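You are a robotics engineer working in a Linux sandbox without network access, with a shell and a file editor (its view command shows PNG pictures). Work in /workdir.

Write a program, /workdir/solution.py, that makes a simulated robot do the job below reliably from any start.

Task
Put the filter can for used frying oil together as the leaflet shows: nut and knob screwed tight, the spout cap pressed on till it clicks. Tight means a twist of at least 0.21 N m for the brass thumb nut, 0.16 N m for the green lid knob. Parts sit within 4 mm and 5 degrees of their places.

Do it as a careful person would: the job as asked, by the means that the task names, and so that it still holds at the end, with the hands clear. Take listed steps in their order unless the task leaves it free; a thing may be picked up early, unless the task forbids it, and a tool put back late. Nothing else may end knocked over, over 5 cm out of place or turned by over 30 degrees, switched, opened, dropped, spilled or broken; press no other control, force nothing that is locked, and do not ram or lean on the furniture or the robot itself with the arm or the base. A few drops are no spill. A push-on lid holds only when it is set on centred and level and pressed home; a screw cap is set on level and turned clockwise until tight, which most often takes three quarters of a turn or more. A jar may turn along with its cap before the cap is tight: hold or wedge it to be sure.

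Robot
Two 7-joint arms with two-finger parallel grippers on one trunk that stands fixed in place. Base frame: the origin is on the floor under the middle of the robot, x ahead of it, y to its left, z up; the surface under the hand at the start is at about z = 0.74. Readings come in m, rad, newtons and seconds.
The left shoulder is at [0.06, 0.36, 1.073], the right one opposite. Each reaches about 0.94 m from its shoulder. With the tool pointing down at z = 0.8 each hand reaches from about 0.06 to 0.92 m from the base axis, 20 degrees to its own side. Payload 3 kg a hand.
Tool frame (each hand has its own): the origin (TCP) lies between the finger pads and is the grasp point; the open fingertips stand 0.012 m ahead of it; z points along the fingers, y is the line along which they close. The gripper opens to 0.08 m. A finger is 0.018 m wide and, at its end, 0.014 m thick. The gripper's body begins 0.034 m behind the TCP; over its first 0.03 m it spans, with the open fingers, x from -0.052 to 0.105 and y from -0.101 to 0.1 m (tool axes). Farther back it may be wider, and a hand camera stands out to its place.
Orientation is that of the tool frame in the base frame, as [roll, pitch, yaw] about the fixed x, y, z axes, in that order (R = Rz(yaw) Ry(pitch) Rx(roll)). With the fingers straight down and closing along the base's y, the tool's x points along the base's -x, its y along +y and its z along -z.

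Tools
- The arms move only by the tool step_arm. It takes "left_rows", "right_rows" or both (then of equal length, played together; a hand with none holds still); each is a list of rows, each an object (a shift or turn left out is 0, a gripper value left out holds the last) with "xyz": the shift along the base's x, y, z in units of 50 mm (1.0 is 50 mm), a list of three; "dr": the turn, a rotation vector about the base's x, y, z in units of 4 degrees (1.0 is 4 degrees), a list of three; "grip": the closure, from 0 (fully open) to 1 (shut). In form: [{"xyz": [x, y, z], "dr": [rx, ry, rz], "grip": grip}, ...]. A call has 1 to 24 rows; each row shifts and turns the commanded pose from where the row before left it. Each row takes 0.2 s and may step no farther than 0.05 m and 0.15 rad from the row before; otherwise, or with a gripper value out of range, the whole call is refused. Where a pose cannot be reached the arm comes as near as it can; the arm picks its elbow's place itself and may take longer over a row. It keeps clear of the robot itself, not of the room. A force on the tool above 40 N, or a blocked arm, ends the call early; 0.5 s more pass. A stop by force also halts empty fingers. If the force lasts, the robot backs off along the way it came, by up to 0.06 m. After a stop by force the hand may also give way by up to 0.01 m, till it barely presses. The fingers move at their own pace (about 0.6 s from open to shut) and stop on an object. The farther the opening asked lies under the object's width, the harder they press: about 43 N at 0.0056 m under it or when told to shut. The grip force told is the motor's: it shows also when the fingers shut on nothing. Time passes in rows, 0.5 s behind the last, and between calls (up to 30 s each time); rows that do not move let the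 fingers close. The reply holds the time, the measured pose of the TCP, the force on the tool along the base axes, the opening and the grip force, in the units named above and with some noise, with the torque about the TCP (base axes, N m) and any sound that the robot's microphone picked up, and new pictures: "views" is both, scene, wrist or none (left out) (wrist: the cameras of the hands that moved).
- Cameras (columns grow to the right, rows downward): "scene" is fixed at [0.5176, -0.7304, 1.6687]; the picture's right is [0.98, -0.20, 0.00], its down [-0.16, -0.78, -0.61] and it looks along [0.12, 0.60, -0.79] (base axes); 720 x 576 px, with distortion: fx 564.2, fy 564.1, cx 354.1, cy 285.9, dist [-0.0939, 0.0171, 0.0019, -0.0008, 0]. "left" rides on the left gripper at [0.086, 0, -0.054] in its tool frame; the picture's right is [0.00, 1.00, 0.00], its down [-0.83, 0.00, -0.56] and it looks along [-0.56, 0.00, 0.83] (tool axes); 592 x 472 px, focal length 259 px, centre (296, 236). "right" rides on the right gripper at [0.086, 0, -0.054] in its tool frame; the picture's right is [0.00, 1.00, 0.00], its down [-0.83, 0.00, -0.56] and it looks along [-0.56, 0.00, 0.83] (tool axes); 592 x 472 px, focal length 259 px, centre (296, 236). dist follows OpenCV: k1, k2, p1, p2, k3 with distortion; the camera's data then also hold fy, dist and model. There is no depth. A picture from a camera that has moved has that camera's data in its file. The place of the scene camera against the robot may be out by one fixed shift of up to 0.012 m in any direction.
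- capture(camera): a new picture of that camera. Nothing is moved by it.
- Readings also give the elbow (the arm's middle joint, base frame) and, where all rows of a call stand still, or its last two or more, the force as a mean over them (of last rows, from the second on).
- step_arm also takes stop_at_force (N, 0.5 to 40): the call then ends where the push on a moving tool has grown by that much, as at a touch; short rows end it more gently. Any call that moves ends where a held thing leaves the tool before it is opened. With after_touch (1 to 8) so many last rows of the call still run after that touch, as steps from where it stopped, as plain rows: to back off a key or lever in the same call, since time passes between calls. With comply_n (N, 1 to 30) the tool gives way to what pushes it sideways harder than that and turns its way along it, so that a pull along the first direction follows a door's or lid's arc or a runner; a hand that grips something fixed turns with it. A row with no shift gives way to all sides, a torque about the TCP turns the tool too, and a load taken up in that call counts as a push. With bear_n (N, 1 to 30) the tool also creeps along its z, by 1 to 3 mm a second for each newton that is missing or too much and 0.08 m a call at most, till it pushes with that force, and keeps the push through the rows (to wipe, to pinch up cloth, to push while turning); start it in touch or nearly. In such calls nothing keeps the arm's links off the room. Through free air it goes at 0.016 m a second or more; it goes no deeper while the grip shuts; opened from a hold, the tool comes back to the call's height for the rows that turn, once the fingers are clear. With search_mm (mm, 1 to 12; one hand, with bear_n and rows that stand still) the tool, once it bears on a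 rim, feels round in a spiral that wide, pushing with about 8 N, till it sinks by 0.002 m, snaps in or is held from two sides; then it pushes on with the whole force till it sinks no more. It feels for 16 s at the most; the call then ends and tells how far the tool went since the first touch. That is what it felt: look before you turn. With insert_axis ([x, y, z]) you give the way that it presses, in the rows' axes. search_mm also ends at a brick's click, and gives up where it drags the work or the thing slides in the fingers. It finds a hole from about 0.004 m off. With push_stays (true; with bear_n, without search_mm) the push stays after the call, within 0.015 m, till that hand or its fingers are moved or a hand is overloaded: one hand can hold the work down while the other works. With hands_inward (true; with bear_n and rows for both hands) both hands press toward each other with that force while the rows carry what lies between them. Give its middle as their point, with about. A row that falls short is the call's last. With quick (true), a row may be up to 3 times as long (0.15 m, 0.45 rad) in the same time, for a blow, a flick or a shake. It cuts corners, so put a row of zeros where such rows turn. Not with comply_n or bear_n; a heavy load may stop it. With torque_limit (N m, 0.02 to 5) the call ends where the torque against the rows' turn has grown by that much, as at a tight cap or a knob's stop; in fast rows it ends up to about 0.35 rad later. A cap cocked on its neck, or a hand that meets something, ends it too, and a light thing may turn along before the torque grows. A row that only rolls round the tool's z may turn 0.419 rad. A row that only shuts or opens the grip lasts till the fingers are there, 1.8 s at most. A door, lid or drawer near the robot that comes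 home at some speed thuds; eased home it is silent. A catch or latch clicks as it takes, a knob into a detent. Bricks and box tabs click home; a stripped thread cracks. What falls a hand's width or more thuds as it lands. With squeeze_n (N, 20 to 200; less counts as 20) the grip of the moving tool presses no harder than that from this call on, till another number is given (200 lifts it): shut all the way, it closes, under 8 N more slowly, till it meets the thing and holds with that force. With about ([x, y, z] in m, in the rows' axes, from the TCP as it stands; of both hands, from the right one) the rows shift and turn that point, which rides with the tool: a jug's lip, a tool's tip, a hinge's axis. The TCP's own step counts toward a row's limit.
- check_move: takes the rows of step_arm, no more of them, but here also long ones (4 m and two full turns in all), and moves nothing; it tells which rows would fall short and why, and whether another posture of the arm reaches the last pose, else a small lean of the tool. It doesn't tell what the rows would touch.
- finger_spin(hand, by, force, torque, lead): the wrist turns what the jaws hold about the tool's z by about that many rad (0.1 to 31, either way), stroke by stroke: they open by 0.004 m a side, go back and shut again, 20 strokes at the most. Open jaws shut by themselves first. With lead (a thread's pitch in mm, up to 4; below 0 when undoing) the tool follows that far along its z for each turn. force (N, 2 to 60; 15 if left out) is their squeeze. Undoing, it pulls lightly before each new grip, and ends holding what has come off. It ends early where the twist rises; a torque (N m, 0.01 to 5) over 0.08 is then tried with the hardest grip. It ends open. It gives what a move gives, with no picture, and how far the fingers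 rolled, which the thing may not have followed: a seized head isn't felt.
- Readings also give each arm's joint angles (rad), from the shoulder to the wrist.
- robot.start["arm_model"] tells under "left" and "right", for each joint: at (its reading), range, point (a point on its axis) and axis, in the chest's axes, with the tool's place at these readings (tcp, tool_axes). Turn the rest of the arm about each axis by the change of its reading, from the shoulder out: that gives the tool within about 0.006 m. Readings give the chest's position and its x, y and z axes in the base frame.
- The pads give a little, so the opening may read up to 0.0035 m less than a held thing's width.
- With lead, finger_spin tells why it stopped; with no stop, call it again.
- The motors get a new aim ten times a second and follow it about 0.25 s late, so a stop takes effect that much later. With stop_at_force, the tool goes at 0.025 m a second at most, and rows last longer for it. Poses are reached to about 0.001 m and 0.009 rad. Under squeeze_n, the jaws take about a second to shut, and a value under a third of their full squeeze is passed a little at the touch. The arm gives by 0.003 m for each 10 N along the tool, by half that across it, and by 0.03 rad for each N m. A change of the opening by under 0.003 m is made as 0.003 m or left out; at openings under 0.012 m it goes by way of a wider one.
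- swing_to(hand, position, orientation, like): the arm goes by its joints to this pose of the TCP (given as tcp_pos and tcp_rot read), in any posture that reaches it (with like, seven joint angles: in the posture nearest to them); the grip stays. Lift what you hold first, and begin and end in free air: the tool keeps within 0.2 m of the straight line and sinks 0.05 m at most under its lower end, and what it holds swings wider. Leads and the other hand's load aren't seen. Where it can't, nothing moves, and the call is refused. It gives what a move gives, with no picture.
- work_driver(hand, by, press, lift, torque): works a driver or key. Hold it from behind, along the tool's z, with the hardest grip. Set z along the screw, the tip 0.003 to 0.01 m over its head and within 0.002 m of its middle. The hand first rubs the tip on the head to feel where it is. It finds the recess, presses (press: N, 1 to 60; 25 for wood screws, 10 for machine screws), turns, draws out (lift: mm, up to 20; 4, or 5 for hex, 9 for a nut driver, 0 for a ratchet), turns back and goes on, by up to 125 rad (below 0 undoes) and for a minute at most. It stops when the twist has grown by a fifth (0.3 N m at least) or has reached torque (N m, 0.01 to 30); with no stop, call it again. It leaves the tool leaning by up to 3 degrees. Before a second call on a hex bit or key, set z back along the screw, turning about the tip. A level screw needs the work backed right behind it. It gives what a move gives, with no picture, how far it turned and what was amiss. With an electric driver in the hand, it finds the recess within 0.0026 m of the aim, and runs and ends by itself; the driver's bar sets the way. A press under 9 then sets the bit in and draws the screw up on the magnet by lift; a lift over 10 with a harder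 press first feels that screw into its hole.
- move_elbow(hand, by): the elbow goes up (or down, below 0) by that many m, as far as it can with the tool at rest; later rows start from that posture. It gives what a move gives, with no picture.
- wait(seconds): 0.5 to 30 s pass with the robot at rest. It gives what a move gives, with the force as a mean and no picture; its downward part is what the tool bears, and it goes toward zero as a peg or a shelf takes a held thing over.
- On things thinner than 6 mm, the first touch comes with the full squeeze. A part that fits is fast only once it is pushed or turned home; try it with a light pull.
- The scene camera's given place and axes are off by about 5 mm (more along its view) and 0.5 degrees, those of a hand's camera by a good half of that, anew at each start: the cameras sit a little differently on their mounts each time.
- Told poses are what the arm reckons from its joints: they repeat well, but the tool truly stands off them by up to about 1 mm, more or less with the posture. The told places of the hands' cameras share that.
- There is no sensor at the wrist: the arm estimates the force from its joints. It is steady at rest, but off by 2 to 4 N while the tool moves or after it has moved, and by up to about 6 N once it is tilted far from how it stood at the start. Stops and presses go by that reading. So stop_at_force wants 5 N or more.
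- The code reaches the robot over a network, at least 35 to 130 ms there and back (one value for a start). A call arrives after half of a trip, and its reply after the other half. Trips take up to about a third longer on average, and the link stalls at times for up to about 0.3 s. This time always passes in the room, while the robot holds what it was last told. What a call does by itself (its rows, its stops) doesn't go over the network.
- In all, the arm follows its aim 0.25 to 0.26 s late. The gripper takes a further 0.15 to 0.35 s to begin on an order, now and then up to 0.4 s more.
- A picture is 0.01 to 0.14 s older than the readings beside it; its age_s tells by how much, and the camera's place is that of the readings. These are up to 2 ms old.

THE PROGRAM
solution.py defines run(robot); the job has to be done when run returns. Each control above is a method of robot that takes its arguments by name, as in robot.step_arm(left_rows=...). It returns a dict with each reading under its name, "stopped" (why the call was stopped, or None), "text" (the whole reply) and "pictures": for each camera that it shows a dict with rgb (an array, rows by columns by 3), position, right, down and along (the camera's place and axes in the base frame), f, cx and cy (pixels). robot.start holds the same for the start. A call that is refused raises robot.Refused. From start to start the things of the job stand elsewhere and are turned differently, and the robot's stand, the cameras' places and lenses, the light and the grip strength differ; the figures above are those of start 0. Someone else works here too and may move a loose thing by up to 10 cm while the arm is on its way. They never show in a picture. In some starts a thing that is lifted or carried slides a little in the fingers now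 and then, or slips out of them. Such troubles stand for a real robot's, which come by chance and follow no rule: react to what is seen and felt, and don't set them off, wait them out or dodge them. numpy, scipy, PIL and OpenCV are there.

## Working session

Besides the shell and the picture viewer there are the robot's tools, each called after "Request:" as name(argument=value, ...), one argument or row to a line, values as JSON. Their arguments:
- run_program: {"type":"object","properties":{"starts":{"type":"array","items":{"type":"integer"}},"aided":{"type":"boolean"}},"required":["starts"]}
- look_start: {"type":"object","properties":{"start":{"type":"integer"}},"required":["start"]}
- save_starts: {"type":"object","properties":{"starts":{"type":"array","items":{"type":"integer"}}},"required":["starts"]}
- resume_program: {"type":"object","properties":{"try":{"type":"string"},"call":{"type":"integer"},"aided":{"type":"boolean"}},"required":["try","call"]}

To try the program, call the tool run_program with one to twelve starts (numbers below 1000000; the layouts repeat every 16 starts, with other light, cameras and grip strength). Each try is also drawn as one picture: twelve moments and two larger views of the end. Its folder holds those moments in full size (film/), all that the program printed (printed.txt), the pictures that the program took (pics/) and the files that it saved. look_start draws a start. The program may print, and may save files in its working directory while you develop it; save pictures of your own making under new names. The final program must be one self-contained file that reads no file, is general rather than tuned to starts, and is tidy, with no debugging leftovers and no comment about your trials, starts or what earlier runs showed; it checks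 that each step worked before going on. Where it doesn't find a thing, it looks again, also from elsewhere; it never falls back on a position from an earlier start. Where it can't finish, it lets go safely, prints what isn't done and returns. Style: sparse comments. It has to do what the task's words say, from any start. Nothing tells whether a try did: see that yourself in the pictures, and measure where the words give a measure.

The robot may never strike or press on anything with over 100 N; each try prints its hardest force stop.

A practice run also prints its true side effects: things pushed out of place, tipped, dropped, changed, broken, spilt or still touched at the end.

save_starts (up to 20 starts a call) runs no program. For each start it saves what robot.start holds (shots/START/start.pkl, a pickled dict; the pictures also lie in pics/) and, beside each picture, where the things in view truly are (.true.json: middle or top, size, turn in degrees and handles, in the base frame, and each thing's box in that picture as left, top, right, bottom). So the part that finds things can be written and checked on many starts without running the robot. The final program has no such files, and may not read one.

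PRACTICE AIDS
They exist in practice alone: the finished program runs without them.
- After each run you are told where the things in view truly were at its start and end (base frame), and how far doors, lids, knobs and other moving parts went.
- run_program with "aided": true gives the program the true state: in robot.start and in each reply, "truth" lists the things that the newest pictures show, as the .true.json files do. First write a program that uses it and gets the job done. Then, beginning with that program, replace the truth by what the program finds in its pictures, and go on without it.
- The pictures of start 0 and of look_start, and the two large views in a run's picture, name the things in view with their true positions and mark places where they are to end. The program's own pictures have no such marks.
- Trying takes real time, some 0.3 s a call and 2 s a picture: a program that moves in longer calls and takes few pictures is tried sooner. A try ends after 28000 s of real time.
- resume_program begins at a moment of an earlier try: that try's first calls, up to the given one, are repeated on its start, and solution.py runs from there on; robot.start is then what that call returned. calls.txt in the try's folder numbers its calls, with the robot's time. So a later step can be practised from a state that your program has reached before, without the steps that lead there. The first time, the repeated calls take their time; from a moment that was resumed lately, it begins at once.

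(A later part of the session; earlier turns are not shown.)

```bash
cd /workdir; cat src/d_fit.py src/e_find.py
```

```text
def seen_contour(part, pose, view, others):
    spacing = 3.5 * norm(part.middle(pose) - view.eye) / view.f
    points, tangents, sides = part.contour(pose, view.eye, spacing)
    keep = view.shows(points) & ~part.hides(pose, points, view.eye)
    for other, place in others:
        keep &= ~other.hides(place, points, view.eye)
    return points[keep], tangents[keep], sides[keep]


def shift_to_fit(part, pose, views, others, span):
    """The pose, shifted along the table by up to span to where its edges fit best."""
    steps = np.linspace(-span, span, 21)
    shifts = np.array([(x, y, 0) for x in steps for y in steps])
    score = -norm(shifts, axis=1) / span
    for view in views:
        points, tangents, sides = seen_contour(part, pose, view, others)
        if len(points):
            uv, n, slope = view.across(points, tangents)
            off = shifts @ slope.T
            s, c = view.contrast(uv, n, sides, int(min(np.abs(off).max(), 80)) + 1)
            c = cv2.GaussianBlur(c, (9, 1), 1.5)
            score += c[np.arange(len(uv)), np.clip(np.rint((off - s[0]) * 2).astype(int), 0, len(s) - 1)].sum(1)
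    return Pose(pose.foot + shifts[score.argmax()], pose.axis)


def fit(part, guess, views, others=(), give=(0.01, 0.01, 0.004), lean=(0.1, 0.1, 0.1), axes=np.eye(3),
        reaches=(5, 4, 3, 2, 2, 2)):
    """Fits a part's edges to the pictures; give and lean tell how sure the guess is, along and about axes."""
    prior = np.zeros((6, 6))
    prior[:3, :3], prior[3:, 3:] = (axes * vec(*give) ** -2) @ axes.T, (axes * vec(*lean) ** -2) @ axes.T
    pose, moved = guess, np.zeros(6)
    for reach in reaches:
        J, misfit = [np.zeros((0, 6))], [np.zeros(0)]
        for view in views:
            points, tangents, sides = seen_contour(part, pose, view, others)
            if len(points):
                uv, n, slope = view.across(points, tangents)
                off, strength = view.edges(uv, n, sides, reach)
                sure = strength / (0.3 * reach)
                J.append(np.c_[slope, np.cross(points - part.middle(pose), slope)] * sure[:, None])
                misfit.append(off * sure)
        across = np.eye(3) - np.outer(pose.axis, pose.axis)
        J = np.vstack(J)
        moved += robust_step(np.c_[J[:, :3], J[:, 3:] @ across], np.concatenate(misfit), prior, moved)
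        axis = rot(moved[3:]) @ guess.axis
        pose = Pose(part.middle(guess) + moved[:3] - axis * part.height / 2, axis)
    return pose


def support(part, pose, views, others=()):
    """For each edge point that ought to show, how well the pictures bear it out, from 0 to 1."""
    found = [np.zeros(0)]
    for view in views:
        points, tangents, sides = seen_contour(part, pose, view, others)
        if len(points):
            off, strength = view.edges(*view.across(points, tangents)[:2], sides, 2)
            found.append(strength * np.exp(-0.5 * (off / 1.1) ** 2))
    return np.concatenate(found)


def quality(part, pose, views, others=()):
    found = support(part, pose, views, others)
    return found.sum() / (len(found) + 5)
CELL = 0.0025
GRID = np.stack(np.meshgrid(np.arange(0.2, 1.15, CELL), np.arange(-0.72, 0.78, CELL), [0.0], indexing="ij"), -1)[:, :, 0]


def from_above(view, image, z):
    """The image as it falls on the level z of the grid, and where it does."""
    uv = view.pixel(GRID + z * UP)
    known = (sample(view.free.astype(np.float32), uv) > 0.99) & view.inside(uv)
    return sample(image.astype(np.float32), uv), known.astype(np.float32)


def share_from_above(views, colour, z):
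    maps = [from_above(view, view.mask(colour), z) for view in views]
    return sum(m * known for m, known in maps) / (sum(known for _, known in maps) + 0.01)


def proposals(part, views, base, count=3):
    """Likely places of a part: small ones by their colour, large ones by their rim."""
    r, h = part.outline[part.outline[:, 0].argmax()]
    n = int((2.3 if part.small else 1.1) * r / CELL)
    x, y = np.mgrid[-n:n + 1, -n:n + 1] * CELL
    radius, total, weight = np.hypot(x, y), 0, 0.3

    def over(image, kernel):
        return cv2.filter2D(image, -1, np.float32(kernel), borderType=cv2.BORDER_CONSTANT)

    for view in views:
        if part.small:
            mask, known = from_above(view, view.mask(part.name), base + part.height / 2)
            core, around = radius < r, (radius > 1.7 * r) & (radius < 2.3 * r)
            total += over(mask * known, core / core.sum() - around / around.sum())
        else:
            grey, known = from_above(view, np.log(view.tones[..., 0] + 15), base + h)
            slope = cv2.Sobel(grey, -1, 1, 0) * 1j + cv2.Sobel(grey, -1, 0, 1)
            edge = slope ** 2 / (np.abs(slope) ** 2 + 0.3) * known
            core = np.exp(-0.5 * ((radius - r) / CELL) ** 2)
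            ring = core / core.sum() * np.exp(2j * np.arctan2(y, x))
            total += over(np.float32(edge.real), ring.real) + over(np.float32(edge.imag), ring.imag)
        weight += over(known, core / core.sum())
    score, found = total / weight, []
    while len(found) < count and score.max() > 0.06:
        found.append(GRID[np.unravel_index(score.argmax(), score.shape)] + base * UP)
        score[norm(GRID[..., :2] - found[-1][:2], axis=2) < max(0.03, 0.6 * r)] = 0
    return found


def colour_match(part, pose, views):
    """How well the part's colour fills its outline and, for a small part, keeps within it."""
    both, either = 0, 1
    for view in views:
        if view.shows(part.middle(pose)[None])[0]:
            drawn = np.zeros(view.free.shape, np.uint8)
            hull = cv2.convexHull(np.rint(view.pixel(part.surface(pose)) * 8).astype(np.int32))
            cv2.fillConvexPoly(drawn, hull, 1, shift=3)
            inside = drawn > 0
            if part.small:
                span = part.radius * view.f / norm(pose.foot - view.eye)
                cv2.polylines(drawn, [hull], True, 1, int(np.clip(span, 2, 30)), shift=3)
            coloured = view.mask(part.name) & (drawn > 0) & view.free
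            both += (coloured & inside).sum()
            either += (coloured | inside & view.free).sum()
    return both / either


def resting_poses(part, spot, ground):
    """The ways in which the part may rest at the spot, each with a bonus for being likely."""
    under = ground(spot + part.radius * circle(16))
    middle = flat(spot) + (under.mean() + part.height / 2) * UP
    yield Pose(middle - part.height / 2 * UP, UP), 0.04
    if np.ptp(under) > 0 and part not in (NUT, KNOB, CAP):
        axis = unit(UP - 0.16 * unit((under - under.mean()) @ circle(16)))
        yield Pose(middle - part.height / 2 * axis, axis), 0.03
    if part.small:
        for way in circle(12 if part in (KNOB, CAP) else 7):
            axis = unit(way + 0.25 * UP * (part is KNOB))
            yield Pose(flat(spot) + (under.min() + part.radius) * UP - part.height / 2 * axis, axis), 0
    if part in (KNOB, CAP):
        yield Pose(middle + part.height / 2 * UP, -UP), 0


def settle(part, spot, views, ground, others=(), lift=0):
    """The score and the pose, near the spot and about lift above the ground, that explains the pictures best."""
    ranked = []
    for (foot, axis), bonus in resting_poses(part, spot, ground):
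        pose = shift_to_fit(part, Pose(foot + lift * UP, axis), views, others, 0.012 if part.small else 0.02)
        ranked.append((likeness(part, pose, views, others) + bonus, pose, bonus))
    best = (0, None)
    for _, pose, bonus in sorted(ranked, key=lambda r: -r[0])[:5]:
        pose = fit(part, pose, views, others, give=(0.01, 0.01, 0.003), lean=(0.1, 0.1, 0.25))
        best = max(best, (likeness(part, pose, views, others) + bonus, pose), key=lambda b: b[0])
    return best[0], best[1] and levelled(part, best[1], views, ground, others)


def levelled(part, pose, views, ground, others):
    """The pose fitted again as standing flat, if that is how the part seems to stand."""
    under = ground(pose.foot + (part.radius - 2 * MM) * circle(24))
    if pose.tilt() > (12 if part.radius < 0.02 else 3) * DEG or np.ptp(under) or abs(pose.foot[2] - under[0]) > 5 * MM:
        return pose
    guess = Pose(flat(part.middle(pose)) + under[0] * UP, UP)
    return fit(part, guess, views, others, give=(0.005, 0.005, 0.05 * MM), lean=(1e-4,) * 3, reaches=(3, 2, 2))


def wrong_end(pose, views):
    """How much speaks against the cap being this way round: its top is even, its open end is shaded inside."""
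    disc = np.vstack([r * circle(12) for r in vec(2, 4.5, 7) * MM]) @ swing(UP, pose.axis).T
    votes = []
    for view in views:
        facing = unit(view.eye - CAP.middle(pose)) @ pose.axis
        end = pose.at(CAP.height * (facing > 0)) + disc
        if abs(facing) > 0.35 and view.shows(end).all():
            spread = sample(view.colours[..., 0], view.pixel(end)).std()
            votes.append(np.clip((spread - 0.11) / 0.05, -1, 1) * np.sign(facing))
    return max(0, np.mean(votes)) if votes else 0


def likeness(part, pose, views, others):
    edges, colour = quality(part, pose, views, others), colour_match(part, pose, views)
    if part is CAP:
        edges -= 0.4 * wrong_end(pose, views)
    return (edges + colour) / 2 if part.small else edges * min(1, colour / 0.45)


def find_board(views, colour):
    """The corners of a drying board, or None."""
    mask = np.uint8(share_from_above(views, colour, TABLE + BOARD) > 0.55)
    mask = cv2.morphologyEx(mask, cv2.MORPH_OPEN, np.ones((5, 5), np.uint8))
    outlines = [c for c in cv2.findContours(mask, cv2.RETR_EXTERNAL, cv2.CHAIN_APPROX_SIMPLE)[0]
                if cv2.contourArea(c) * CELL ** 2 > 0.003]
    if outlines:
        return GRID[0, 0, :2] + cv2.boxPoints(cv2.minAreaRect(np.vstack(outlines)))[:, ::-1] * CELL
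    return None


def find_leaflet(views):
    """The middle of the leaflet's lower edge, and the level direction in which it leans away."""
    paper = np.float32(share_from_above(views, "paper", TABLE))
    along, found = np.linspace(-0.2, 0.2, 41)[:, None], []
    middles = GRID[200:330, 40:360:4].reshape(-1, 1, 3)
    for away in heading(np.arange(-10, 11) * DEG):
        line = middles + along * np.cross(UP, away)

        def cover(depth):
            return sample(paper, ((line + depth * away - GRID[0, 0]) / CELL)[..., 1::-1]).mean(1)

        score = (cover(0.004) + cover(0.02)) / 2 - cover(-0.005) - 1.5 * (middles[:, 0, 0] - 0.8)
        score[cover(0.004) - cover(-0.005) < 0.4] = -np.inf
        found.append((score.max(), middles[score.argmax(), 0] + TABLE * UP, away))
    score, foot, away = max(found, key=lambda f: f[0])
    return (foot, away) if np.isfinite(score) else None


def find_spout(foot, views, others, known):
    """The level direction from the can's axis to its spout, near the known one unless that is zero."""
    ways = circle(180)
    marks = {"can": [(75, 47), (88, 58), (100, 72), (104, 84)],
             "handle": [(-80, 92), (-92, 92), (-104, 85), (-108, 65)]}
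    score = 0
    for view, (colour, places) in product(views, marks.items()):
        points = np.vstack([foot + (r * ways + h * UP) * MM for r, h in places])
        seen = view.shows(points)
        for part, pose in others:
            seen &= ~part.hides(pose, points, view.eye)
        hit = sample(view.mask(colour).astype(np.float32), view.pixel(points))
        score += ((hit - 0.4) * seen).reshape(len(places), -1).sum(0)
    return ways[(sum(np.roll(score, k) for k in range(-2, 3)) + 80 * ways @ known).argmax()]
```

```bash
cd /workdir; cat src/f_arm.py src/g_scene.py src/h_plan.py
```

```text
# The hand behind its fingers, as boxes in the tool's frame: palm, plug, camera, wrist.
BODY_BOXES = np.array([
    [(-22, -101, -60), (22, 101, -34)], [(-32, -103, -115), (32, 103, -50)], [(-52, -18, -85), (-25, 18, -46)],
    [(25, -10, -95), (75, 10, -60)], [(72, -20, -90), (113, 20, -48)], [(-75, -75, -160), (75, 75, -122)],
    [(-55, -55, -290), (55, 55, -105)]]) * MM
ROLL_MIDDLE, ROLL_SPAN = -0.785, 2.6


def shoulder(name):
    return vec(0.06, 0.36 * SIDE[name], 1.073)


def posture(name, p, R):
    """The arm's stretch, its wrist's bend and its last joint's angle from mid-range, with the elbow up."""
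    z = R[:, 2]
    neck = p - 0.207 * z - shoulder(name)
    forearm = unit(flat(neck))
    for _ in range(3):
        out = unit(forearm - (forearm @ z) * z)
        wrist = neck - 0.088 * out
        stretch = norm(wrist)
        dip = np.arccos(min((stretch ** 2 + 0.0476) / (0.7856 * stretch), 1)) + 0.2116 - np.arcsin(wrist[2] / stretch)
        forearm = np.cos(dip) * unit(flat(wrist)) - np.sin(dip) * UP
    roll = SIDE[name] * np.arctan2(-out @ R[:, 1], -out @ R[:, 0])
    return stretch, between(forearm, z) * np.sign(out @ flat(neck)), wrap(roll - ROLL_MIDDLE)


def strain(name, p, R):
    """How awkward a pose is for the arm; infinite where it is out of reach."""
    stretch, bend, roll = posture(name, p, R)
    if not (0.3 < stretch < 0.712 and 0.25 < bend < 2.2 and abs(roll) < ROLL_SPAN):
        return np.inf
    return (max(0, (stretch - 0.65) / 0.04, (0.46 - stretch) / 0.08) ** 2
            + (max(0, 0.6 - bend) / 0.3) ** 2 + (roll / ROLL_SPAN) ** 4)


def way(name, start, end, stride):
    """Poses from start to end, turning the way round that the last joint allows."""
    (p0, R0), (p1, R1) = start, end
    lean0, lean1 = (rotvec(swing(-UP, R[:, 2])) for R in (R0, R1))
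    yaw0, yaw1 = bearing(-(rot(-lean0) @ R0)[:, 0]), bearing(-(rot(-lean1) @ R1)[:, 0])
    rolled = SIDE[name] * (posture(name, *end)[2] - posture(name, *start)[2])
    turn = rolled + wrap(yaw1 - yaw0 - rolled)
    count = int(max(norm(p1 - p0) / stride, (abs(turn) + norm(lean1 - lean0)) / min(4 * stride, 0.14))) + 1
    return [(p0 + t * (p1 - p0), rot(lean0 + t * (lean1 - lean0)) @ rot((yaw0 + t * turn) * UP) @ DOWN)
            for t in np.linspace(0, 1, count + 1)]


def row(shift=(0, 0, 0), turn=(0, 0, 0)):
    return {"xyz": [float(s) / 0.05 for s in shift], "dr": [float(t) / (4 * DEG) for t in turn]}


def hand_boxes(opening, load=None):
    fingers = FINGER_BOXES[:4] + [0, opening / 2, 0]
    boxes = [fingers, np.sort(fingers * [1, -1, 1], axis=1), BODY_BOXES]
    if load:
        points = load.part.surface(load.hold)
        boxes.append([[points.min(0), points.max(0)]])
    return np.vstack(boxes)


def box_points(boxes, count=2):
    shares = np.array(list(product(np.linspace(0, 1, count), repeat=3)))
    return (boxes[:, :1] + shares * (boxes[:, 1:] - boxes[:, :1])).reshape(-1, 3)


# A held part, its pose in the tool's frame, and the pose that the hand's camera then makes of it.
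Load = namedtuple("Load", "part hold seen")


class Arm:
    """One arm with its gripper and camera."""

    def __init__(self, robot, name, readings):
        self.robot, self.name, self.readings = robot, name, readings
        self.camera = Camera(robot.start["pictures"][name])
        self.load, self.sounds = None, []

    def read(self, key):
        return np.array(self.readings[f"{self.name}_{key}"], float)

    @property
    def p(self):
        return self.read("tcp_pos")

    @property
    def R(self):
        return Rotation.from_euler("xyz", self.read("tcp_rot")).as_matrix()

    @property
    def opening(self):
        return float(self.read("opening"))

    def call(self, control, **arguments):
        try:
            self.readings.update(control(**arguments))
        except self.robot.Refused as refusal:
            raise Trouble(refusal) from refusal
        self.sounds += [line for line in self.readings["text"].splitlines() if line.startswith("heard")]

    def step(self, rows, **options):
        """Plays the rows; returns why they were stopped, if they were."""
        for k in range(0, len(rows), 24):
            self.call(self.robot.step_arm, **{self.name + "_rows": rows[k:k + 24]}, **options)
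            if self.readings["stopped"]:
                break
        stopped = self.readings["stopped"]
        if self.load and self.opening < max(0.5 * MM, GRIPS[self.load.part].width - 6 * MM):
            lost, self.load = self.load.part, None
            raise Lost(f"the {lost.name} slipped out of the fingers")
        return stopped

    def follow(self, poses):
        stopped = self.step([row(p1 - p0, rotvec(R1 @ R0.T)) for (p0, R0), (p1, R1) in zip(poses, poses[1:])])
        if stopped:
            raise Lost(stopped)

    def shift(self, by, stride=0.01):
        self.follow(way(self.name, (self.p, self.R), (self.p + by, self.R), stride))

    def move(self, p, R, within=0.4 * MM, stride=0.02):
        """Goes straight to the pose and takes out what error is left."""
        for _ in range(4):
            if norm(self.p - p) < within and norm(rotvec(R @ self.R.T)) < 12 * within:
                return
            self.follow(way(self.name, (self.p, self.R), (p, R), stride))
        if norm(self.p - p) > within + 2 * MM or norm(rotvec(R @ self.R.T)) > 12 * within + 0.03:
            raise Trouble(f"the {self.name} hand fell short of its aim")

    def feel(self, by, stride=1.5 * MM, force=6):
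        """Shifts the tool until it touches something; returns whether it did."""
        count = int(norm(by) / stride) + 1
        return bool(self.step([row(by / count)] * count, stop_at_force=force))

    def grip(self, opening):
        self.load = None
        self.step([{"grip": float(np.clip(1 - opening / 0.08, 0, 1))}])

    def raise_elbow(self):
        rolled = self.read("joint angles")[6] - ROLL_MIDDLE - posture(self.name, self.p, self.R)[2]
        if abs(rolled) > 0.25 or abs(self.read("elbow")[1]) > 0.42:
            self.call(self.robot.move_elbow, hand=self.name, by=0.3)

    def look(self):
        self.step([row()], views="wrist")
        return View(self.readings["pictures"][self.name]["rgb"], self.camera, self.p, self.R, self.opening, self.load)
# The middle lines of the spout and the handle: distance from the can's axis toward the spout, and height.
CAN_TUBES = np.array([(65, 39), (75, 47), (88, 58), (97, 69), (103, 80), (-68, 92), (-80, 92), (-92, 92),
                      (-103, 85), (-106, 72), (-106, 58), (-102, 45), (-88, 32), (-72, 27)]) * MM
LEFT_WALL = 0.57


class Scene:
    """What is known of the things on the table."""

    def __init__(self):
        self.poses, self.fitted = {}, [CAN]
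        self.boards, self.leaflet, self.spout = [], None, 0 * UP

    def ground(self, points):
        z = np.full(len(points), TABLE)
        for a, b, _, d in self.boards:
            shares = np.linalg.solve(np.c_[b - a, d - a], (points[:, :2] - a).T)
            z[((shares > 0) & (shares < 1)).all(0)] = TABLE + BOARD
        return z

    def others(self, part):
        return [(other, pose) for other, pose in self.poses.items() if other is not part]

    def top(self):
        """The uppermost large part of the can as it stands."""
        return [part for part in self.fitted if not part.small][-1]

    def height(self):
        return TABLE + max(part.seat + part.height for part in self.fitted)

    def seat(self, part):
        """Where a part belongs."""
        middle = flat(self.poses[self.top()].foot)
        return Pose(middle + SPOUT_REACH * self.spout * (part in (CAP, SPOUT)) + (TABLE + part.seat) * UP, UP)

    def put_can(self, middle):
        for part in self.fitted:
            self.poses[part] = Pose(flat(middle) + (TABLE + part.seat) * UP, UP)
        if CAP in self.fitted:
            self.poses[CAP] = self.seat(CAP)

    def rides(self, part):
        """Whether the part goes where the can goes."""
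        return part in self.fitted or self.lift(part) > 0

    def shift_can(self, by):
        self.poses = {part: Pose(foot + flat(by) * self.rides(part), axis) for part, (foot, axis) in self.poses.items()}

    def in_place(self, part):
        """Whether the part is on the can as it is when let go there."""
        if part not in self.poses:
            return False
        off = self.poses[part].foot - self.seat(part).foot
        high = (GRIPS[part].rest if part in THREADS else 0) + 2.5 * MM
        tilt = (8 if part.small else 4) * DEG
        return norm(off[:2]) < 8 * MM and -2.5 * MM < off[2] < high and self.poses[part].tilt() < tilt

    def lift(self, part):
        """How high the part is above the table, if it is not on it."""
        low = part.surface(self.poses[part])[:, 2].min() - TABLE
        return low * (low > 0.025)

    def beyond_leaflet(self, points):
        if self.leaflet is None:
            return points[..., 0] - 0.95
        foot, away = self.leaflet
        return (points - foot) @ away

    def cloud(self, without=None):
        """Points on everything that a hand has to keep clear of."""
        return np.vstack([self.can_cloud(without), self.rest_cloud(without)])

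    def can_cloud(self, without=None):
        if CAN not in self.poses:
            return np.zeros((0, 3))
        points = [part.surface(pose) for part, pose in self.others(without) if self.rides(part)]
        tubes = self.seat(CAN).foot + CAN_TUBES[:, :1] * self.spout + CAN_TUBES[:, 1:] * UP
        points += [tubes + 0.009 * d for d in np.vstack([np.eye(3), -np.eye(3)])]
        return np.vstack(points + [SPOUT.surface(self.seat(SPOUT))])

    def rest_cloud(self, without=None):
        points = [np.zeros((0, 3))]
        points += [part.surface(pose) for part, pose in self.others(without) if not self.rides(part)]
        for corners in self.boards:
            shares = np.linspace(0, 1, 50)[:, None, None]
            edge = (corners + shares * (np.roll(corners, 1, 0) - corners)).reshape(-1, 2)
            points.append(np.c_[edge, np.full(len(edge), TABLE + BOARD - 2 * MM)])
        if self.leaflet:
            foot, away = self.leaflet
            rise = 0.5 * away + 0.866 * UP
            points.append([foot - 0.008 * away + s * np.cross(UP, away) + t * rise
                           for s in np.arange(-0.25, 0.251, 0.0125) for t in np.arange(0, 0.33, 0.0125)])
        return np.vstack(points)

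    def gap(self, cloud, boxes, p, R):
        """The least distance, up to 0.03 m, from the boxes at that pose of the tool to anything."""
        local = (cloud - p) @ R
        local = local[((local > boxes[:, 0].min(0) - 0.03) & (local < boxes[:, 1].max(0) + 0.03)).all(1), None]
        outside = np.maximum(np.maximum(boxes[:, 0] - local, local - boxes[:, 1]), 0)
        corners = p + box_points(boxes) @ R.T
        return min(np.sqrt((outside ** 2).sum(2).min(initial=0.03 ** 2)),
                   (corners[:, 2] - self.ground(corners)).min() + 3 * MM,
                   LEFT_WALL - corners[:, 1].max(), 0.15 - self.beyond_leaflet(corners).max())

    def free_spots(self, part):
        """Level places between the arms where the part may be put down, the roomiest first."""
        cloud = self.cloud(part)
        tall = cloud[:, 2] > TABLE + 0.05
        spots = []
        for x, y in product(np.arange(0.4, 0.65, 0.02), np.arange(-0.16, 0.22, 0.02)):
            distance = norm(cloud[:, :2] - (x, y), axis=1)
            room = distance.min() - part.radius
            if room > 0.012:
                worth = min(room, 0.05) + 0.5 * min(distance[tall].min(), 0.13) - 0.15 * np.hypot(x - 0.5, y)
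                spots.append((worth, vec(x, y, self.ground(vec(x, y, 0)[None])[0])))
        return [spot for _, spot in sorted(spots, key=lambda s: -s[0])]
# How a part is handled. Lengths in m from the part's axis and underside.
#   reach, tips: where the fingertips go; roll: the hand's outward lean along a sloping wall.
#   width: the opening on the part; wide: the opening to come and go with.
#   lean: the most that the hand may lean, about its closing line, when the part is put in.
#   meet, rest: how far above its seat the part first meets the can, and is let go.
Grip = namedtuple("Grip", "reach tips roll width wide lean meet rest")
GRIPS = {part: Grip(*vec(*row_) * [MM, MM, DEG, MM, MM, DEG, MM, MM]) for part, row_ in {
    BOWL: (65.3, 59.5, 0, 2, 30, 12, 30, 0),
    CARTRIDGE: (0, 20.5, 0, 56.7, 67, 3, 41, 13.5),
    NUT: (0, 6.5, 0, 29.5, 44, 3, 12, 8),
    SIEVE: (57.7, 8.8, 13, 4.5, 30, 6, 24, 18),
    LID: (0, 18.5, 0, 25, 42, 26, 8, 0),
    KNOB: (0, 13.5, 0, 30.7, 46, 3, 12, 3),
    CAP: (0, 3, 0, 21, 36, 31, 13, 1)}.items()}
BANDS = {CARTRIDGE: 15 * MM, NUT: 11.5 * MM, KNOB: 21 * MM, CAP: 10 * MM}
# A thumb screw: the height at which it is held, the lead of its thread, the press that keeps
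# what it is screwed to from turning along, and the twist to reach.
Thread = namedtuple("Thread", "held lead press twist")
THREADS = {NUT: Thread(19 * MM, 1.25 * MM, 15, 0.25), KNOB: Thread(25 * MM, 0.95 * MM, 16, 0.2)}
HANDLE_WIDTH, HANDLE_WIDE = 0.016, 0.044
HOVER = 0.05
SLIDES = [vec(x, y, 0) * MM for x in range(-210, 130, 35) for y in range(-90, 100, 30) if x or y]
SPINS = np.arange(24) * 15 * DEG
X, Y = np.eye(3)[:2]

Plan = namedtuple("Plan", "cost name hold R")


def stands(pose):
    return pose.tilt() < 25 * DEG


def lean_of(hold):
    return np.arctan2(hold.axis[0], -hold.axis[2])


def holds(part, pose):
    """The poses in the tool's frame in which the part can be taken as it rests, each with a cost."""
    grip = GRIPS[part]
    if stands(pose):
        most = {SIEVE: 0, BOWL: 30, LID: 30}.get(part, 35)
        for lean, side in product(np.arange(-most, most + 1, 5) * DEG, (1, -1) if grip.reach else (1,)):
            point = vec(0, side * grip.reach, grip.tips + (10.5 * np.cos(lean) + 9 * abs(np.sin(lean))) * MM)
            yield 3 * abs(lean), Pose(0 * UP, UP).into(point, rot(-side * grip.roll * X) @ rot(lean * Y) @ DOWN)
    elif part.small:
        for lean, back, along in product(np.arange(-180, 180, 7.5) * DEG, vec(0, 3, 5, 7) * MM, vec(0, 4) * MM):
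            R = rot(lean * Y) @ DOWN
            if abs(abs(lean) - pose.tilt()) < 52 * DEG:
                toward_hand = (back + max(0, part.radius - 0.022)) * -R[:, 2] + along * np.sign(np.cos(lean)) * UP
                cost = 6 * abs(lean) + (back / 0.006) ** 2 + along / 0.004
                yield cost, Pose(0 * UP, UP).into(BANDS[part] * UP + toward_hand, R)


def grasps(part, pose):
    return [(cost, (name, hold)) for cost, hold in holds(part, pose) for name in SIDE]


def frame(axis, across):
    y = unit(across - (across @ axis) * axis)
    return np.c_[np.cross(y, axis), y, axis]


def tool_poses(hold, pose):
    """Poses of the tool, all round the part's axis, that have the held part at that pose."""
    across = unit(np.cross(UP, pose.axis)) if pose.tilt() > 0.01 else Y
    there, held = frame(pose.axis, across), frame(hold.axis, Y)
    turns = [there @ rot(spin * UP) @ held.T for spin in SPINS]
    return [(pose.foot - R @ hold.foot, R) for R in turns]


def tool_pose(hold, pose, near):
    """The pose of the tool, turned least from near, that has the held part at that pose."""
    R = swing(near @ hold.axis, pose.axis) @ near
    return pose.foot - R @ hold.foot, R


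def cheapest(options, extra):
    """The (cost, option) that is cheapest once extra(option), which is never negative, is added."""
    best = (np.inf, None)
    for cost, option in sorted(options, key=lambda o: o[0]):
        if cost >= best[0]:
            break
        best = min(best, (cost + extra(option), option), key=lambda b: b[0])
    return best


class Planner:
    """Chooses hands and their poses by reach and room."""

    def __init__(self, scene, cloud):
        self.scene, self.cloud = scene, cloud

    def tightness(self, boxes, poses, least, ample=0.012):
        cost = 0
        for p, R in poses:
            gap = self.scene.gap(self.cloud, boxes, p, R)
            if gap < least:
                return np.inf
            cost = max(cost, 2 * max(0, 1 - gap / ample) ** 2)
        return cost

    def reach(self, name, part, hold, pose, least=2.5 * MM, bias=lambda p, R: 0):
        """The cost and the turn of the tool with which that hand best has the part at that pose."""
        boxes = hand_boxes(GRIPS[part].wide)
        options = [(strain(name, p, R) + strain(name, p - HOVER * R[:, 2], R) + bias(p, R), (p, R))
                   for p, R in tool_poses(hold, pose) if R[2, 2] < -0.6]
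        cost, best = cheapest(options, lambda o: self.tightness(
            boxes, [(o[0] - back * o[1][:, 2], o[1]) for back in (0, 0.015, 0.035)], least))
        return cost, best and best[1]

    def put_in(self, name, part, hold):
        """The cost and the turn of the tool for putting the held part into its place."""
        if abs(lean_of(hold)) > GRIPS[part].lean:
            return np.inf, None
        # The cap's hand comes from the spout's side with its camera low, which leaves room for the other hand.
        if part is CAP and (SIDE[name] * self.scene.spout[1] < 0 or lean_of(hold) > 0):
            return np.inf, None
        pose = Pose(self.scene.seat(part).at(GRIPS[part].rest + 8 * MM * (part is SIEVE)), UP)
        # A part that is screwed on starts with the wrist wound back.
        return self.reach(name, part, hold, pose, 0.1 * MM,
                          lambda p, R: 2 * (part in THREADS) * (1 - SIDE[name] * posture(name, p, R)[2] / ROLL_SPAN))

    def put_down(self, name, part, hold, spot):
        """The cost, the part's pose and the tool's turn for leaving the held part at the spot, as upright as may be."""
        lean, boxes = lean_of(hold), hand_boxes(GRIPS[part].wide)
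        options = []
        for tip in np.arange(0, abs(lean) + 0.01 if part.small else 0.01, 6 * DEG):
            level = swing(DOWN @ rot(np.sign(lean) * tip * Y) @ hold.axis, UP) @ DOWN
            for R in (rot(spin * UP) @ level for spin in SPINS):
                pose = hold.out_of(0 * UP, R)
                p = spot - flat(part.middle(pose)) - part.surface(pose)[:, 2].min() * UP
                options.append((8 * tip + strain(name, p, R) + strain(name, p + 0.1 * UP, R), (p, R)))
        return cheapest(options, lambda o: self.tightness(boxes, [(o[0] + 3 * MM * UP, o[1])], 3 * MM))

    def direct(self, part, pose, options):
        """The best way to take the part that lets the same hand put it in."""
        def total(option):
            name, hold = option
            cost = self.put_in(name, part, hold)[0]
            return cost if cost == np.inf else cost + self.reach(name, part, hold, pose)[0]

        cost, best = cheapest(options, total)
        return best and Plan(cost, *best, self.reach(best[0], part, best[1], pose)[1])

    def detour(self, part, pose, options):
        """The best way to take the part so as to put it down again where it can be taken better."""
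        spots = self.scene.free_spots(part)
        if not spots or not self.direct(part, Pose(spots[0], UP), grasps(part, Pose(spots[0], UP))):
            return None

        def total(option):
            name, hold = option
            cost = self.reach(name, part, hold, pose)[0]
            return cost if cost == np.inf else cost + self.put_down(name, part, hold, spots[0])[0]

        cost, best = cheapest(options, total)
        return best and Plan(cost, *best, self.reach(best[0], part, best[1], pose)[1])

    def take(self, part, options=None):
        pose = self.scene.poses[part]
        options = options or grasps(part, pose)
        return (stands(pose) and self.direct(part, pose, options)
                or not self.scene.in_place(part) and self.detour(part, pose, options))

    def freeing_shift(self, part):
        """The nearest shift of the can after which the part can be taken and put in; or None."""
        scene, pose = self.scene, self.scene.poses[part]
        bare = Planner(scene, scene.rest_cloud(part))
        usable = ((cost, (name, hold)) for cost, (name, hold) in sorted(grasps(part, pose), key=lambda o: o[0])
                  if scene.rides(part) or bare.reach(name, part, hold, pose)[0] < np.inf)
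        options = list(islice(usable, 40))

        def helpful():
            for shift in sorted(SLIDES, key=norm):
                trial = copy(scene)
                trial.shift_can(shift)
                plan = self.slide(shift) and Planner(trial, trial.cloud(part)).take(part, options)
                if plan:
                    yield plan.cost + 20 * norm(shift), shift

        return cheapest(islice(helpful(), 6), lambda _: 0)[1] if options else None

    def slide(self, shift):
        """The hand, and its pose on the can's handle, with which the can slides freely by shift; or None."""
        scene, boxes = self.scene, hand_boxes(HANDLE_WIDE)
        steps = np.linspace(0, 1, int(norm(shift) / 0.01) + 2)[1:, None] * shift
        rest, can = cKDTree(scene.rest_cloud()), scene.can_cloud()
        room = [rest.query(can + step, distance_upper_bound=0.02)[0].min() for step in steps]
        if min(room) < min(0.008, rest.query(can)[0].min()):
            return None
        options = []
        for name, lean, half_turn in product(SIDE, vec(30, 40, 50, 60) * DEG, (0, np.pi)):
            R = rot(lean * np.cross(scene.spout, UP)) @ rot((bearing(scene.spout) + half_turn) * UP) @ DOWN
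            p = scene.seat(CAN).foot + (68 * UP - 82 * scene.spout) * MM - 0.025 * R[:, 2]
            poses = [(p - HOVER * R[:, 2], R), (p, R), (p + shift, R)]
            options.append((lean + sum(strain(name, *pose) for pose in poses), (name, p, R)))
        clear = Planner(scene, rest.data)

        def tight(option):
            _, p, R = option
            return (self.tightness(BODY_BOXES, [(p, R)], 3 * MM)
                    + clear.tightness(boxes, [(p + step, R) for step in [-HOVER * R[:, 2], *steps]], 5 * MM))

        return cheapest(options, tight)[1]

    def vantage(self, arm, part, pose, eyes, lowest, slant):
        """A pose of the hand from which the part shows well, from another side than from the eyes."""
        middle, boxes = part.middle(pose), hand_boxes(arm.opening, arm.load)
        outward, corners = unit(flat(middle - shoulder(arm.name))), box_points(boxes)
        others = self.scene.others(part)
        options = []
        for yaw, lean, aim in product(SPINS[::2], vec(0, 15, 30) * DEG, vec(34, 19, 4) * DEG):
            R = rot(lean * np.cross(outward, UP)) @ rot(yaw * UP) @ DOWN
            line = R @ vec(np.sin(aim), 0, -np.cos(aim))
            low = (corners - LENS) @ R[2]
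            nearest = max(0.15 + 1.1 * part.radius, (lowest - middle[2] - low.min()) / line[2])
            for distance in (nearest, nearest + 0.06):
                p = middle + distance * line - R @ LENS
                cost = strain(arm.name, p, R) + 8 * distance + lean + 4 * (between(line, UP) - slant) ** 2
                cost += sum(3 * max(0, 1 - between(line, unit(eye - middle)) / 0.9) for eye in eyes)
                cost += 0.15 * norm(rotvec(R @ arm.R.T)) + 2 * (1 - abs(unit(flat(line)) @ pose.axis)) * (not stands(pose))
                options.append((cost, (p, R)))

        def hidden(option):
            tight = self.tightness(boxes, [option], 0.015, 0.03)
            if tight == np.inf:
                return tight
            sight = Sight(arm.camera, *option, arm.opening, arm.load)
            points = part.contour(pose, sight.eye, 0.012)[0]
            points = points[~part.hides(pose, points, sight.eye)]
            seen = sight.shows(points)
            for other, place in others:
                seen &= ~other.hides(place, points, sight.eye)
            return tight + 5 * (1 - seen.mean())

        return cheapest(options, hidden)[1]
```

```bash
cd /workdir; sed -n 1,290p src/i_job.py
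```

```text
MATES = {BOWL: CAN, CARTRIDGE: BOWL, NUT: BOWL, SIEVE: BOWL, LID: SIEVE, KNOB: LID, CAP: SPOUT}
TIPPED = rot(14 * DEG * Y) @ DOWN
# Where each hand looks from, with which opening: first, and if something is still missing.
STATIONS = [[(0.56, 0.24, 0.08), (0.7, 0.24, 0.04), (0.45, 0.38, 0.06)],
            [(0.42, 0.05, 0.08), (0.62, 0.03, 0.08), (0.66, 0.42, 0.08)]]
LIKE_ENOUGH = 0.52


def held_pose(part, hold, view):
    """The score and the pose, in the tool's frame, that the hand's camera makes of the held part."""
    view = copy(view)
    view.load = None
    p, R = view.tool
    give, lean = (2 * MM, (3 if GRIPS[part].reach else 0.5) * MM, 2 * MM), (0.04, 0.15, 0.04)
    found = []
    for turn, sink in product(vec(0, -8, 8) * DEG, vec(0, 4) * MM):
        guess = hold.out_of(sink * UP, rot(turn * Y)).out_of(p, R)
        pose = fit(part, guess, [view], give=give, lean=lean, axes=R, reaches=(8, 6, 4, 3, 2, 2))
        found.append((quality(part, pose, [view]) - 0.1 * bool(turn or sink), pose.into(p, R)))
    return max(found, key=lambda f: f[0])


class Job:
    def __init__(self, robot):
        readings = dict(robot.start)
        self.arms = {name: Arm(robot, name, readings) for name in SIDE}
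        self.scene, self.calibrated = Scene(), False
        self.fastened, self.sightings, self.misses = set(), {}, 0

    def planner(self, part=None, arm=None):
        """A planner that keeps clear of all but the part and, for one arm, of the other hand."""
        clouds = [self.scene.cloud(part)]
        if arm:
            other = self.arms[OTHER[arm.name]]
            clouds.append(other.p + box_points(hand_boxes(other.opening), 5) @ other.R.T)
        return Planner(self.scene, np.vstack(clouds))

    # Getting about

    def travel(self, arm, p, R, within=3 * MM):
        """Goes up, across and down, as high as it takes to pass over everything."""
        planner, boxes = self.planner(arm=arm), hand_boxes(arm.opening, arm.load)
        for level in np.arange(max(arm.p[2], p[2]), 1.25, 0.015):
            stops = [(arm.p, arm.R), (flat(arm.p) + level * UP, arm.R), (flat(p) + level * UP, R)]
            if planner.tightness(boxes, way(arm.name, stops[1], stops[2], 0.025), 0.01) < np.inf:
                break
        else:
            raise Trouble(f"the {arm.name} hand has no clear way")
        # Below the can's top the hand feels its way down, since things may have been moved.
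        safe = self.scene.height() + 0.01 - (box_points(boxes) @ R[2]).min()
        stops.append((flat(p) + np.clip(safe, p[2], level) * UP, R))
        stride = 0.025 if arm.load else 0.04
        arm.follow([pose for a, b in zip(stops, stops[1:]) for pose in way(arm.name, a, b, stride)])
        arm.raise_elbow()
        if arm.p[2] > p[2] + 5 * MM and arm.feel(p - arm.p, 5 * MM, 9):
            arm.shift(0.04 * UP)
            raise Lost(f"something is in the {arm.name} hand's way")
        arm.move(p, R, within)

    def park(self, arm):
        p = vec(0.52, 0.42 * SIDE[arm.name], 1.15)
        if norm(arm.p - p) > 0.02:
            self.travel(arm, p, DOWN, 0.02)

    def use(self, name):
        self.park(self.arms[OTHER[name]])
        return self.arms[name]

    # Looking

    def survey(self, wanted):
        """Looks over the whole table for the can and the loose parts, from more places if need be."""
        scene, views = self.scene, []
        self.sightings.clear()
        for stations in STATIONS:
            for name in SIDE:
                arm = self.use(name)
                for x, y, opening in stations:
                    self.travel(arm, vec(x, y * SIDE[name], 1.1), TIPPED, 0.02)
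                    if not arm.load:
                        arm.grip(opening)
                    views.append(arm.look())
            if not self.calibrated:
                for arm in self.arms.values():
                    arm.camera.calibrate([view for view in views if view.camera is arm.camera])
                boards = [find_board(views, colour) for colour in ("purple board", "green board")]
                scene.boards, scene.leaflet = [b for b in boards if b is not None], find_leaflet(views)
                self.calibrated = True
            if self.identify(views, wanted):
                return
        raise Lost(f"the {wanted.name if CAN in scene.poses else 'can'} is not to be seen")

    def identify(self, views, wanted):
        """Finds the can and the loose parts; returns whether the can and the wanted part are accounted for."""
        scene, held = self.scene, self.holder() and self.holder().load.part
        for top in [scene.top()] + [wanted] * (not wanted.small and not held):
            pose = self.search(top, views, [], top.seat)
            if pose is None:
                continue
            scene.poses, scene.spout = {top: pose}, 0 * UP
            self.note_can(pose.foot, views)
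            scene.poses.update({part: scene.seat(part) for part in self.fastened})
            for part in sorted(STEPS, key=lambda part: -part.radius):
                # The part whose turn it is may have come to rest on the can.
                for lift in [0, part.seat, scene.top().seat + 0.012] if part is wanted and part.small else [0]:
                    if part not in scene.poses and part is not held:
                        pose = self.search(part, views, scene.others(part), lift)
                        scene.poses.update({part: pose} if pose else {})
            if held or wanted in scene.poses:
                return True
        return False

    def search(self, part, views, others, lift):
        scene, best = self.scene, (LIKE_ENOUGH, None)
        for spot in proposals(part, views, TABLE + max(lift, BOARD / 2), 4):
            taken = any(norm(flat(spot - other.middle(pose))) < 0.8 * other.radius for other, pose in others)
            if (lift or not taken) and scene.beyond_leaflet(spot) < 0.02 and best[0] < 0.72:
                best = max(best, settle(part, spot, views, scene.ground, others, lift), key=lambda b: b[0])
        return best[1]

    def note_can(self, middle, views):
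        scene = self.scene
        covers = [(part, Pose(flat(middle) + (TABLE + part.seat) * UP, UP)) for part in scene.fitted if not part.small]
        scene.spout = find_spout(flat(middle) + TABLE * UP, views, covers, scene.spout)
        scene.put_can(middle)

    def look_at(self, arm, part, pose, slant=0.55):
        """Two close pictures of the part from different sides."""
        planner, views = self.planner(arm=arm), []
        over_can = norm(flat(pose.foot - self.scene.seat(CAN).foot)) < 0.12 and pose.foot[2] > TABLE + 0.05
        lowest = self.scene.height() + 0.02 if over_can or part is CAN else TABLE + 0.06
        for _ in range(2):
            vantage = planner.vantage(arm, part, pose, [view.eye for view in views], lowest, slant)
            if vantage is None:
                raise Trouble(f"the {arm.name} hand cannot get a look at the {part.name}")
            self.travel(arm, *vantage)
            views.append(arm.look())
        return views

    def check_seen(self, part, pose, views):
        others = self.scene.others(part)
        for view in views:
            found = support(part, pose, [view], others)
            if len(found) > 12 and found.mean() < 0.33:
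                raise Lost(f"the {part.name} is not where it was")

    def measure_loose(self, part, views, guess=None):
        """Fits a part that lies about; without a guess it tries all the ways in which it may rest."""
        scene, others = self.scene, self.scene.others(part)
        if guess is None:
            score, guess = settle(part, part.middle(scene.poses[part]), views, scene.ground, others, scene.lift(part))
            if score < LIKE_ENOUGH:
                raise Lost(f"the {part.name} is not where it was")
        pose = levelled(part, fit(part, guess, views, others, give=(0.005, 0.005, 0.003)), views, scene.ground, others)
        self.check_seen(part, pose, views)
        scene.poses[part] = pose
        return pose

    def measure_level(self, part, guess, views):
        """Fits a part of the can that stands level at a known height."""
        scene = self.scene
        pose = shift_to_fit(part, guess, views, scene.others(part), 0.01)
        pose = fit(part, pose, views, scene.others(part), give=(0.005, 0.005, 0.7 * MM), lean=(0.005,) * 3)
        self.check_seen(part, pose, views)
        return pose

    def measure_top(self, views):
        scene, top = self.scene, self.scene.top()
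        scene.put_can(shift_to_fit(top, scene.poses[top], views, (), 0.01).foot)
        pose = self.measure_level(top, scene.poses[top], views)
        scene.put_can(pose.foot)
        return pose

    def measure_can(self, views):
        """Follows small shifts and turns of the can."""
        self.note_can(self.measure_top(views).foot, views)

    def measure_mate(self, part, views):
        """Where the part is to go, by what it goes onto."""
        scene = self.scene
        if part is CAP:
            pose = self.measure_level(SPOUT, scene.seat(SPOUT), views)
            scene.spout = unit(flat(pose.foot - scene.seat(CAN).foot))
        else:
            pose = self.measure_top(views)
        return Pose(flat(pose.at(part.seat + GRIPS[part].meet - MATES[part].seat)) + (TABLE + part.seat) * UP, UP)

    def check_load(self, arm, view):
        """Follows the held part if it has slid in the fingers; returns whether the picture bears the hold out."""
        part, hold, seen = arm.load
        score, now = held_pose(part, seen, view)
        slid = part.middle(now) - part.middle(seen)
        if score < 0.25:
            return False
        if not part.small:
            arm.load = view.load = Load(part, now, now)
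        elif norm(np.cross(slid, unit(part.middle(seen) - LENS))) > 0.9 * MM:
            axis = swing(seen.axis, now.axis) @ hold.axis if between(seen.axis, now.axis) > 5 * DEG else hold.axis
            arm.load = view.load = Load(part, Pose(part.middle(hold) + slid - axis * part.height / 2, axis), now)
        return True

    # Taking up and putting down

    def holder(self):
        return next((arm for arm in self.arms.values() if arm.load), None)

    def plan(self, part):
        plan = self.planner(part).take(part)
        if not plan:
            self.make_room(part)
            raise Lost(f"the can had to be moved for the {part.name}")
        return plan

    def close_in(self, arm, p, R, name):
        """Brings the open fingers round the thing from just behind it, feeling for anything in the way."""
        arm.move(p - 0.03 * R[:, 2], R)
        if arm.feel(p - arm.p, 3 * MM) and norm(arm.p - p) > 2 * MM:
            arm.shift(-HOVER * R[:, 2])
            raise Lost(f"the fingers met something on their way to the {name}")
        arm.move(p, R)

    def clasp(self, arm, width, wide, name):
        arm.grip(0)
        if not max(0.6 * MM, width - 2.5 * MM) < arm.opening < width + 2.5 * MM:
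            arm.grip(wide)
            arm.shift(-HOVER * arm.R[:, 2])
            raise Lost(f"the grip on the {name} is wrong")

    def make_room(self, part):
        """Slides the can by its handle to the nearest place at which the part can be taken and put in."""
        scene, planner = self.scene, self.planner()
        shift = planner.freeing_shift(part)
        if shift is None:
            raise Lost(f"neither hand can take the {part.name}")
        arm = self.use(planner.slide(shift)[0])
        arm.grip(HANDLE_WIDE)
        self.measure_can(self.look_at(arm, scene.top(), scene.poses[scene.top()]))
        aim = self.planner().slide(shift)
        if aim is None or aim[0] != arm.name:
            raise Trouble("the can's handle is out of reach")
        _, p, R = aim
        self.travel(arm, p - HOVER * R[:, 2], R)
        self.close_in(arm, p, R, "handle")
        self.clasp(arm, HANDLE_WIDTH, HANDLE_WIDE, "handle")
        arm.feel(shift, 5 * MM, 18)
        scene.shift_can(arm.p - p)
        arm.grip(HANDLE_WIDE)
        arm.shift(-HOVER * R[:, 2])

    def pick(self, part):
        scene, grip = self.scene, GRIPS[part]
        name = self.plan(part).name
        if part is CAP and SPOUT not in self.sightings:
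            arm = self.use("left" if scene.spout[1] > 0 else "right")
            arm.grip(0.08)
            views = self.look_at(arm, SPOUT, scene.seat(SPOUT))
            self.measure_can(views)
            self.measure_mate(CAP, views)
            self.sightings[SPOUT] = views
        arm = self.use(name)
        arm.grip(0.08)
        views = self.look_at(arm, part, scene.poses[part])
        pose = self.measure_loose(part, views)
        if scene.in_place(part):
            return
        _, name, hold, R = self.plan(part)
        arm = self.use(name)
        p, R = tool_pose(hold, pose, R)
        self.travel(arm, p - HOVER * R[:, 2], R)
        arm.grip(grip.wide)
        pose = self.measure_loose(part, views + [arm.look()], pose)
        self.close_in(arm, *tool_pose(hold, pose, R), part.name)
        self.clasp(arm, grip.width, grip.wide, part.name)
        taken = scene.poses.pop(part).into(arm.p, arm.R)
        hold = Pose(vec(taken.foot[0], hold.foot[1], taken.foot[2]), unit(vec(taken.axis[0], hold.axis[1], taken.axis[2])))
        arm.load, self.misses = Load(part, hold, held_pose(part, hold, arm.look())[1]), 0
        arm.shift(0.035 * UP, 6 * MM)
        self.check_load(arm, arm.look())

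    def put_down(self, arm):
        """Leaves the held part between the arms, upright or as nearly so as the hand can turn it."""
        scene, (part, hold, _) = self.scene, arm.load
        planner = self.planner(part, arm)
        for spot in scene.free_spots(part)[:30]:
            aim = planner.put_down(arm.name, part, hold, spot)[1]
            if aim:
                break
        else:
            raise Trouble(f"there is no room to put the {part.name} down")
        p, R = aim
```

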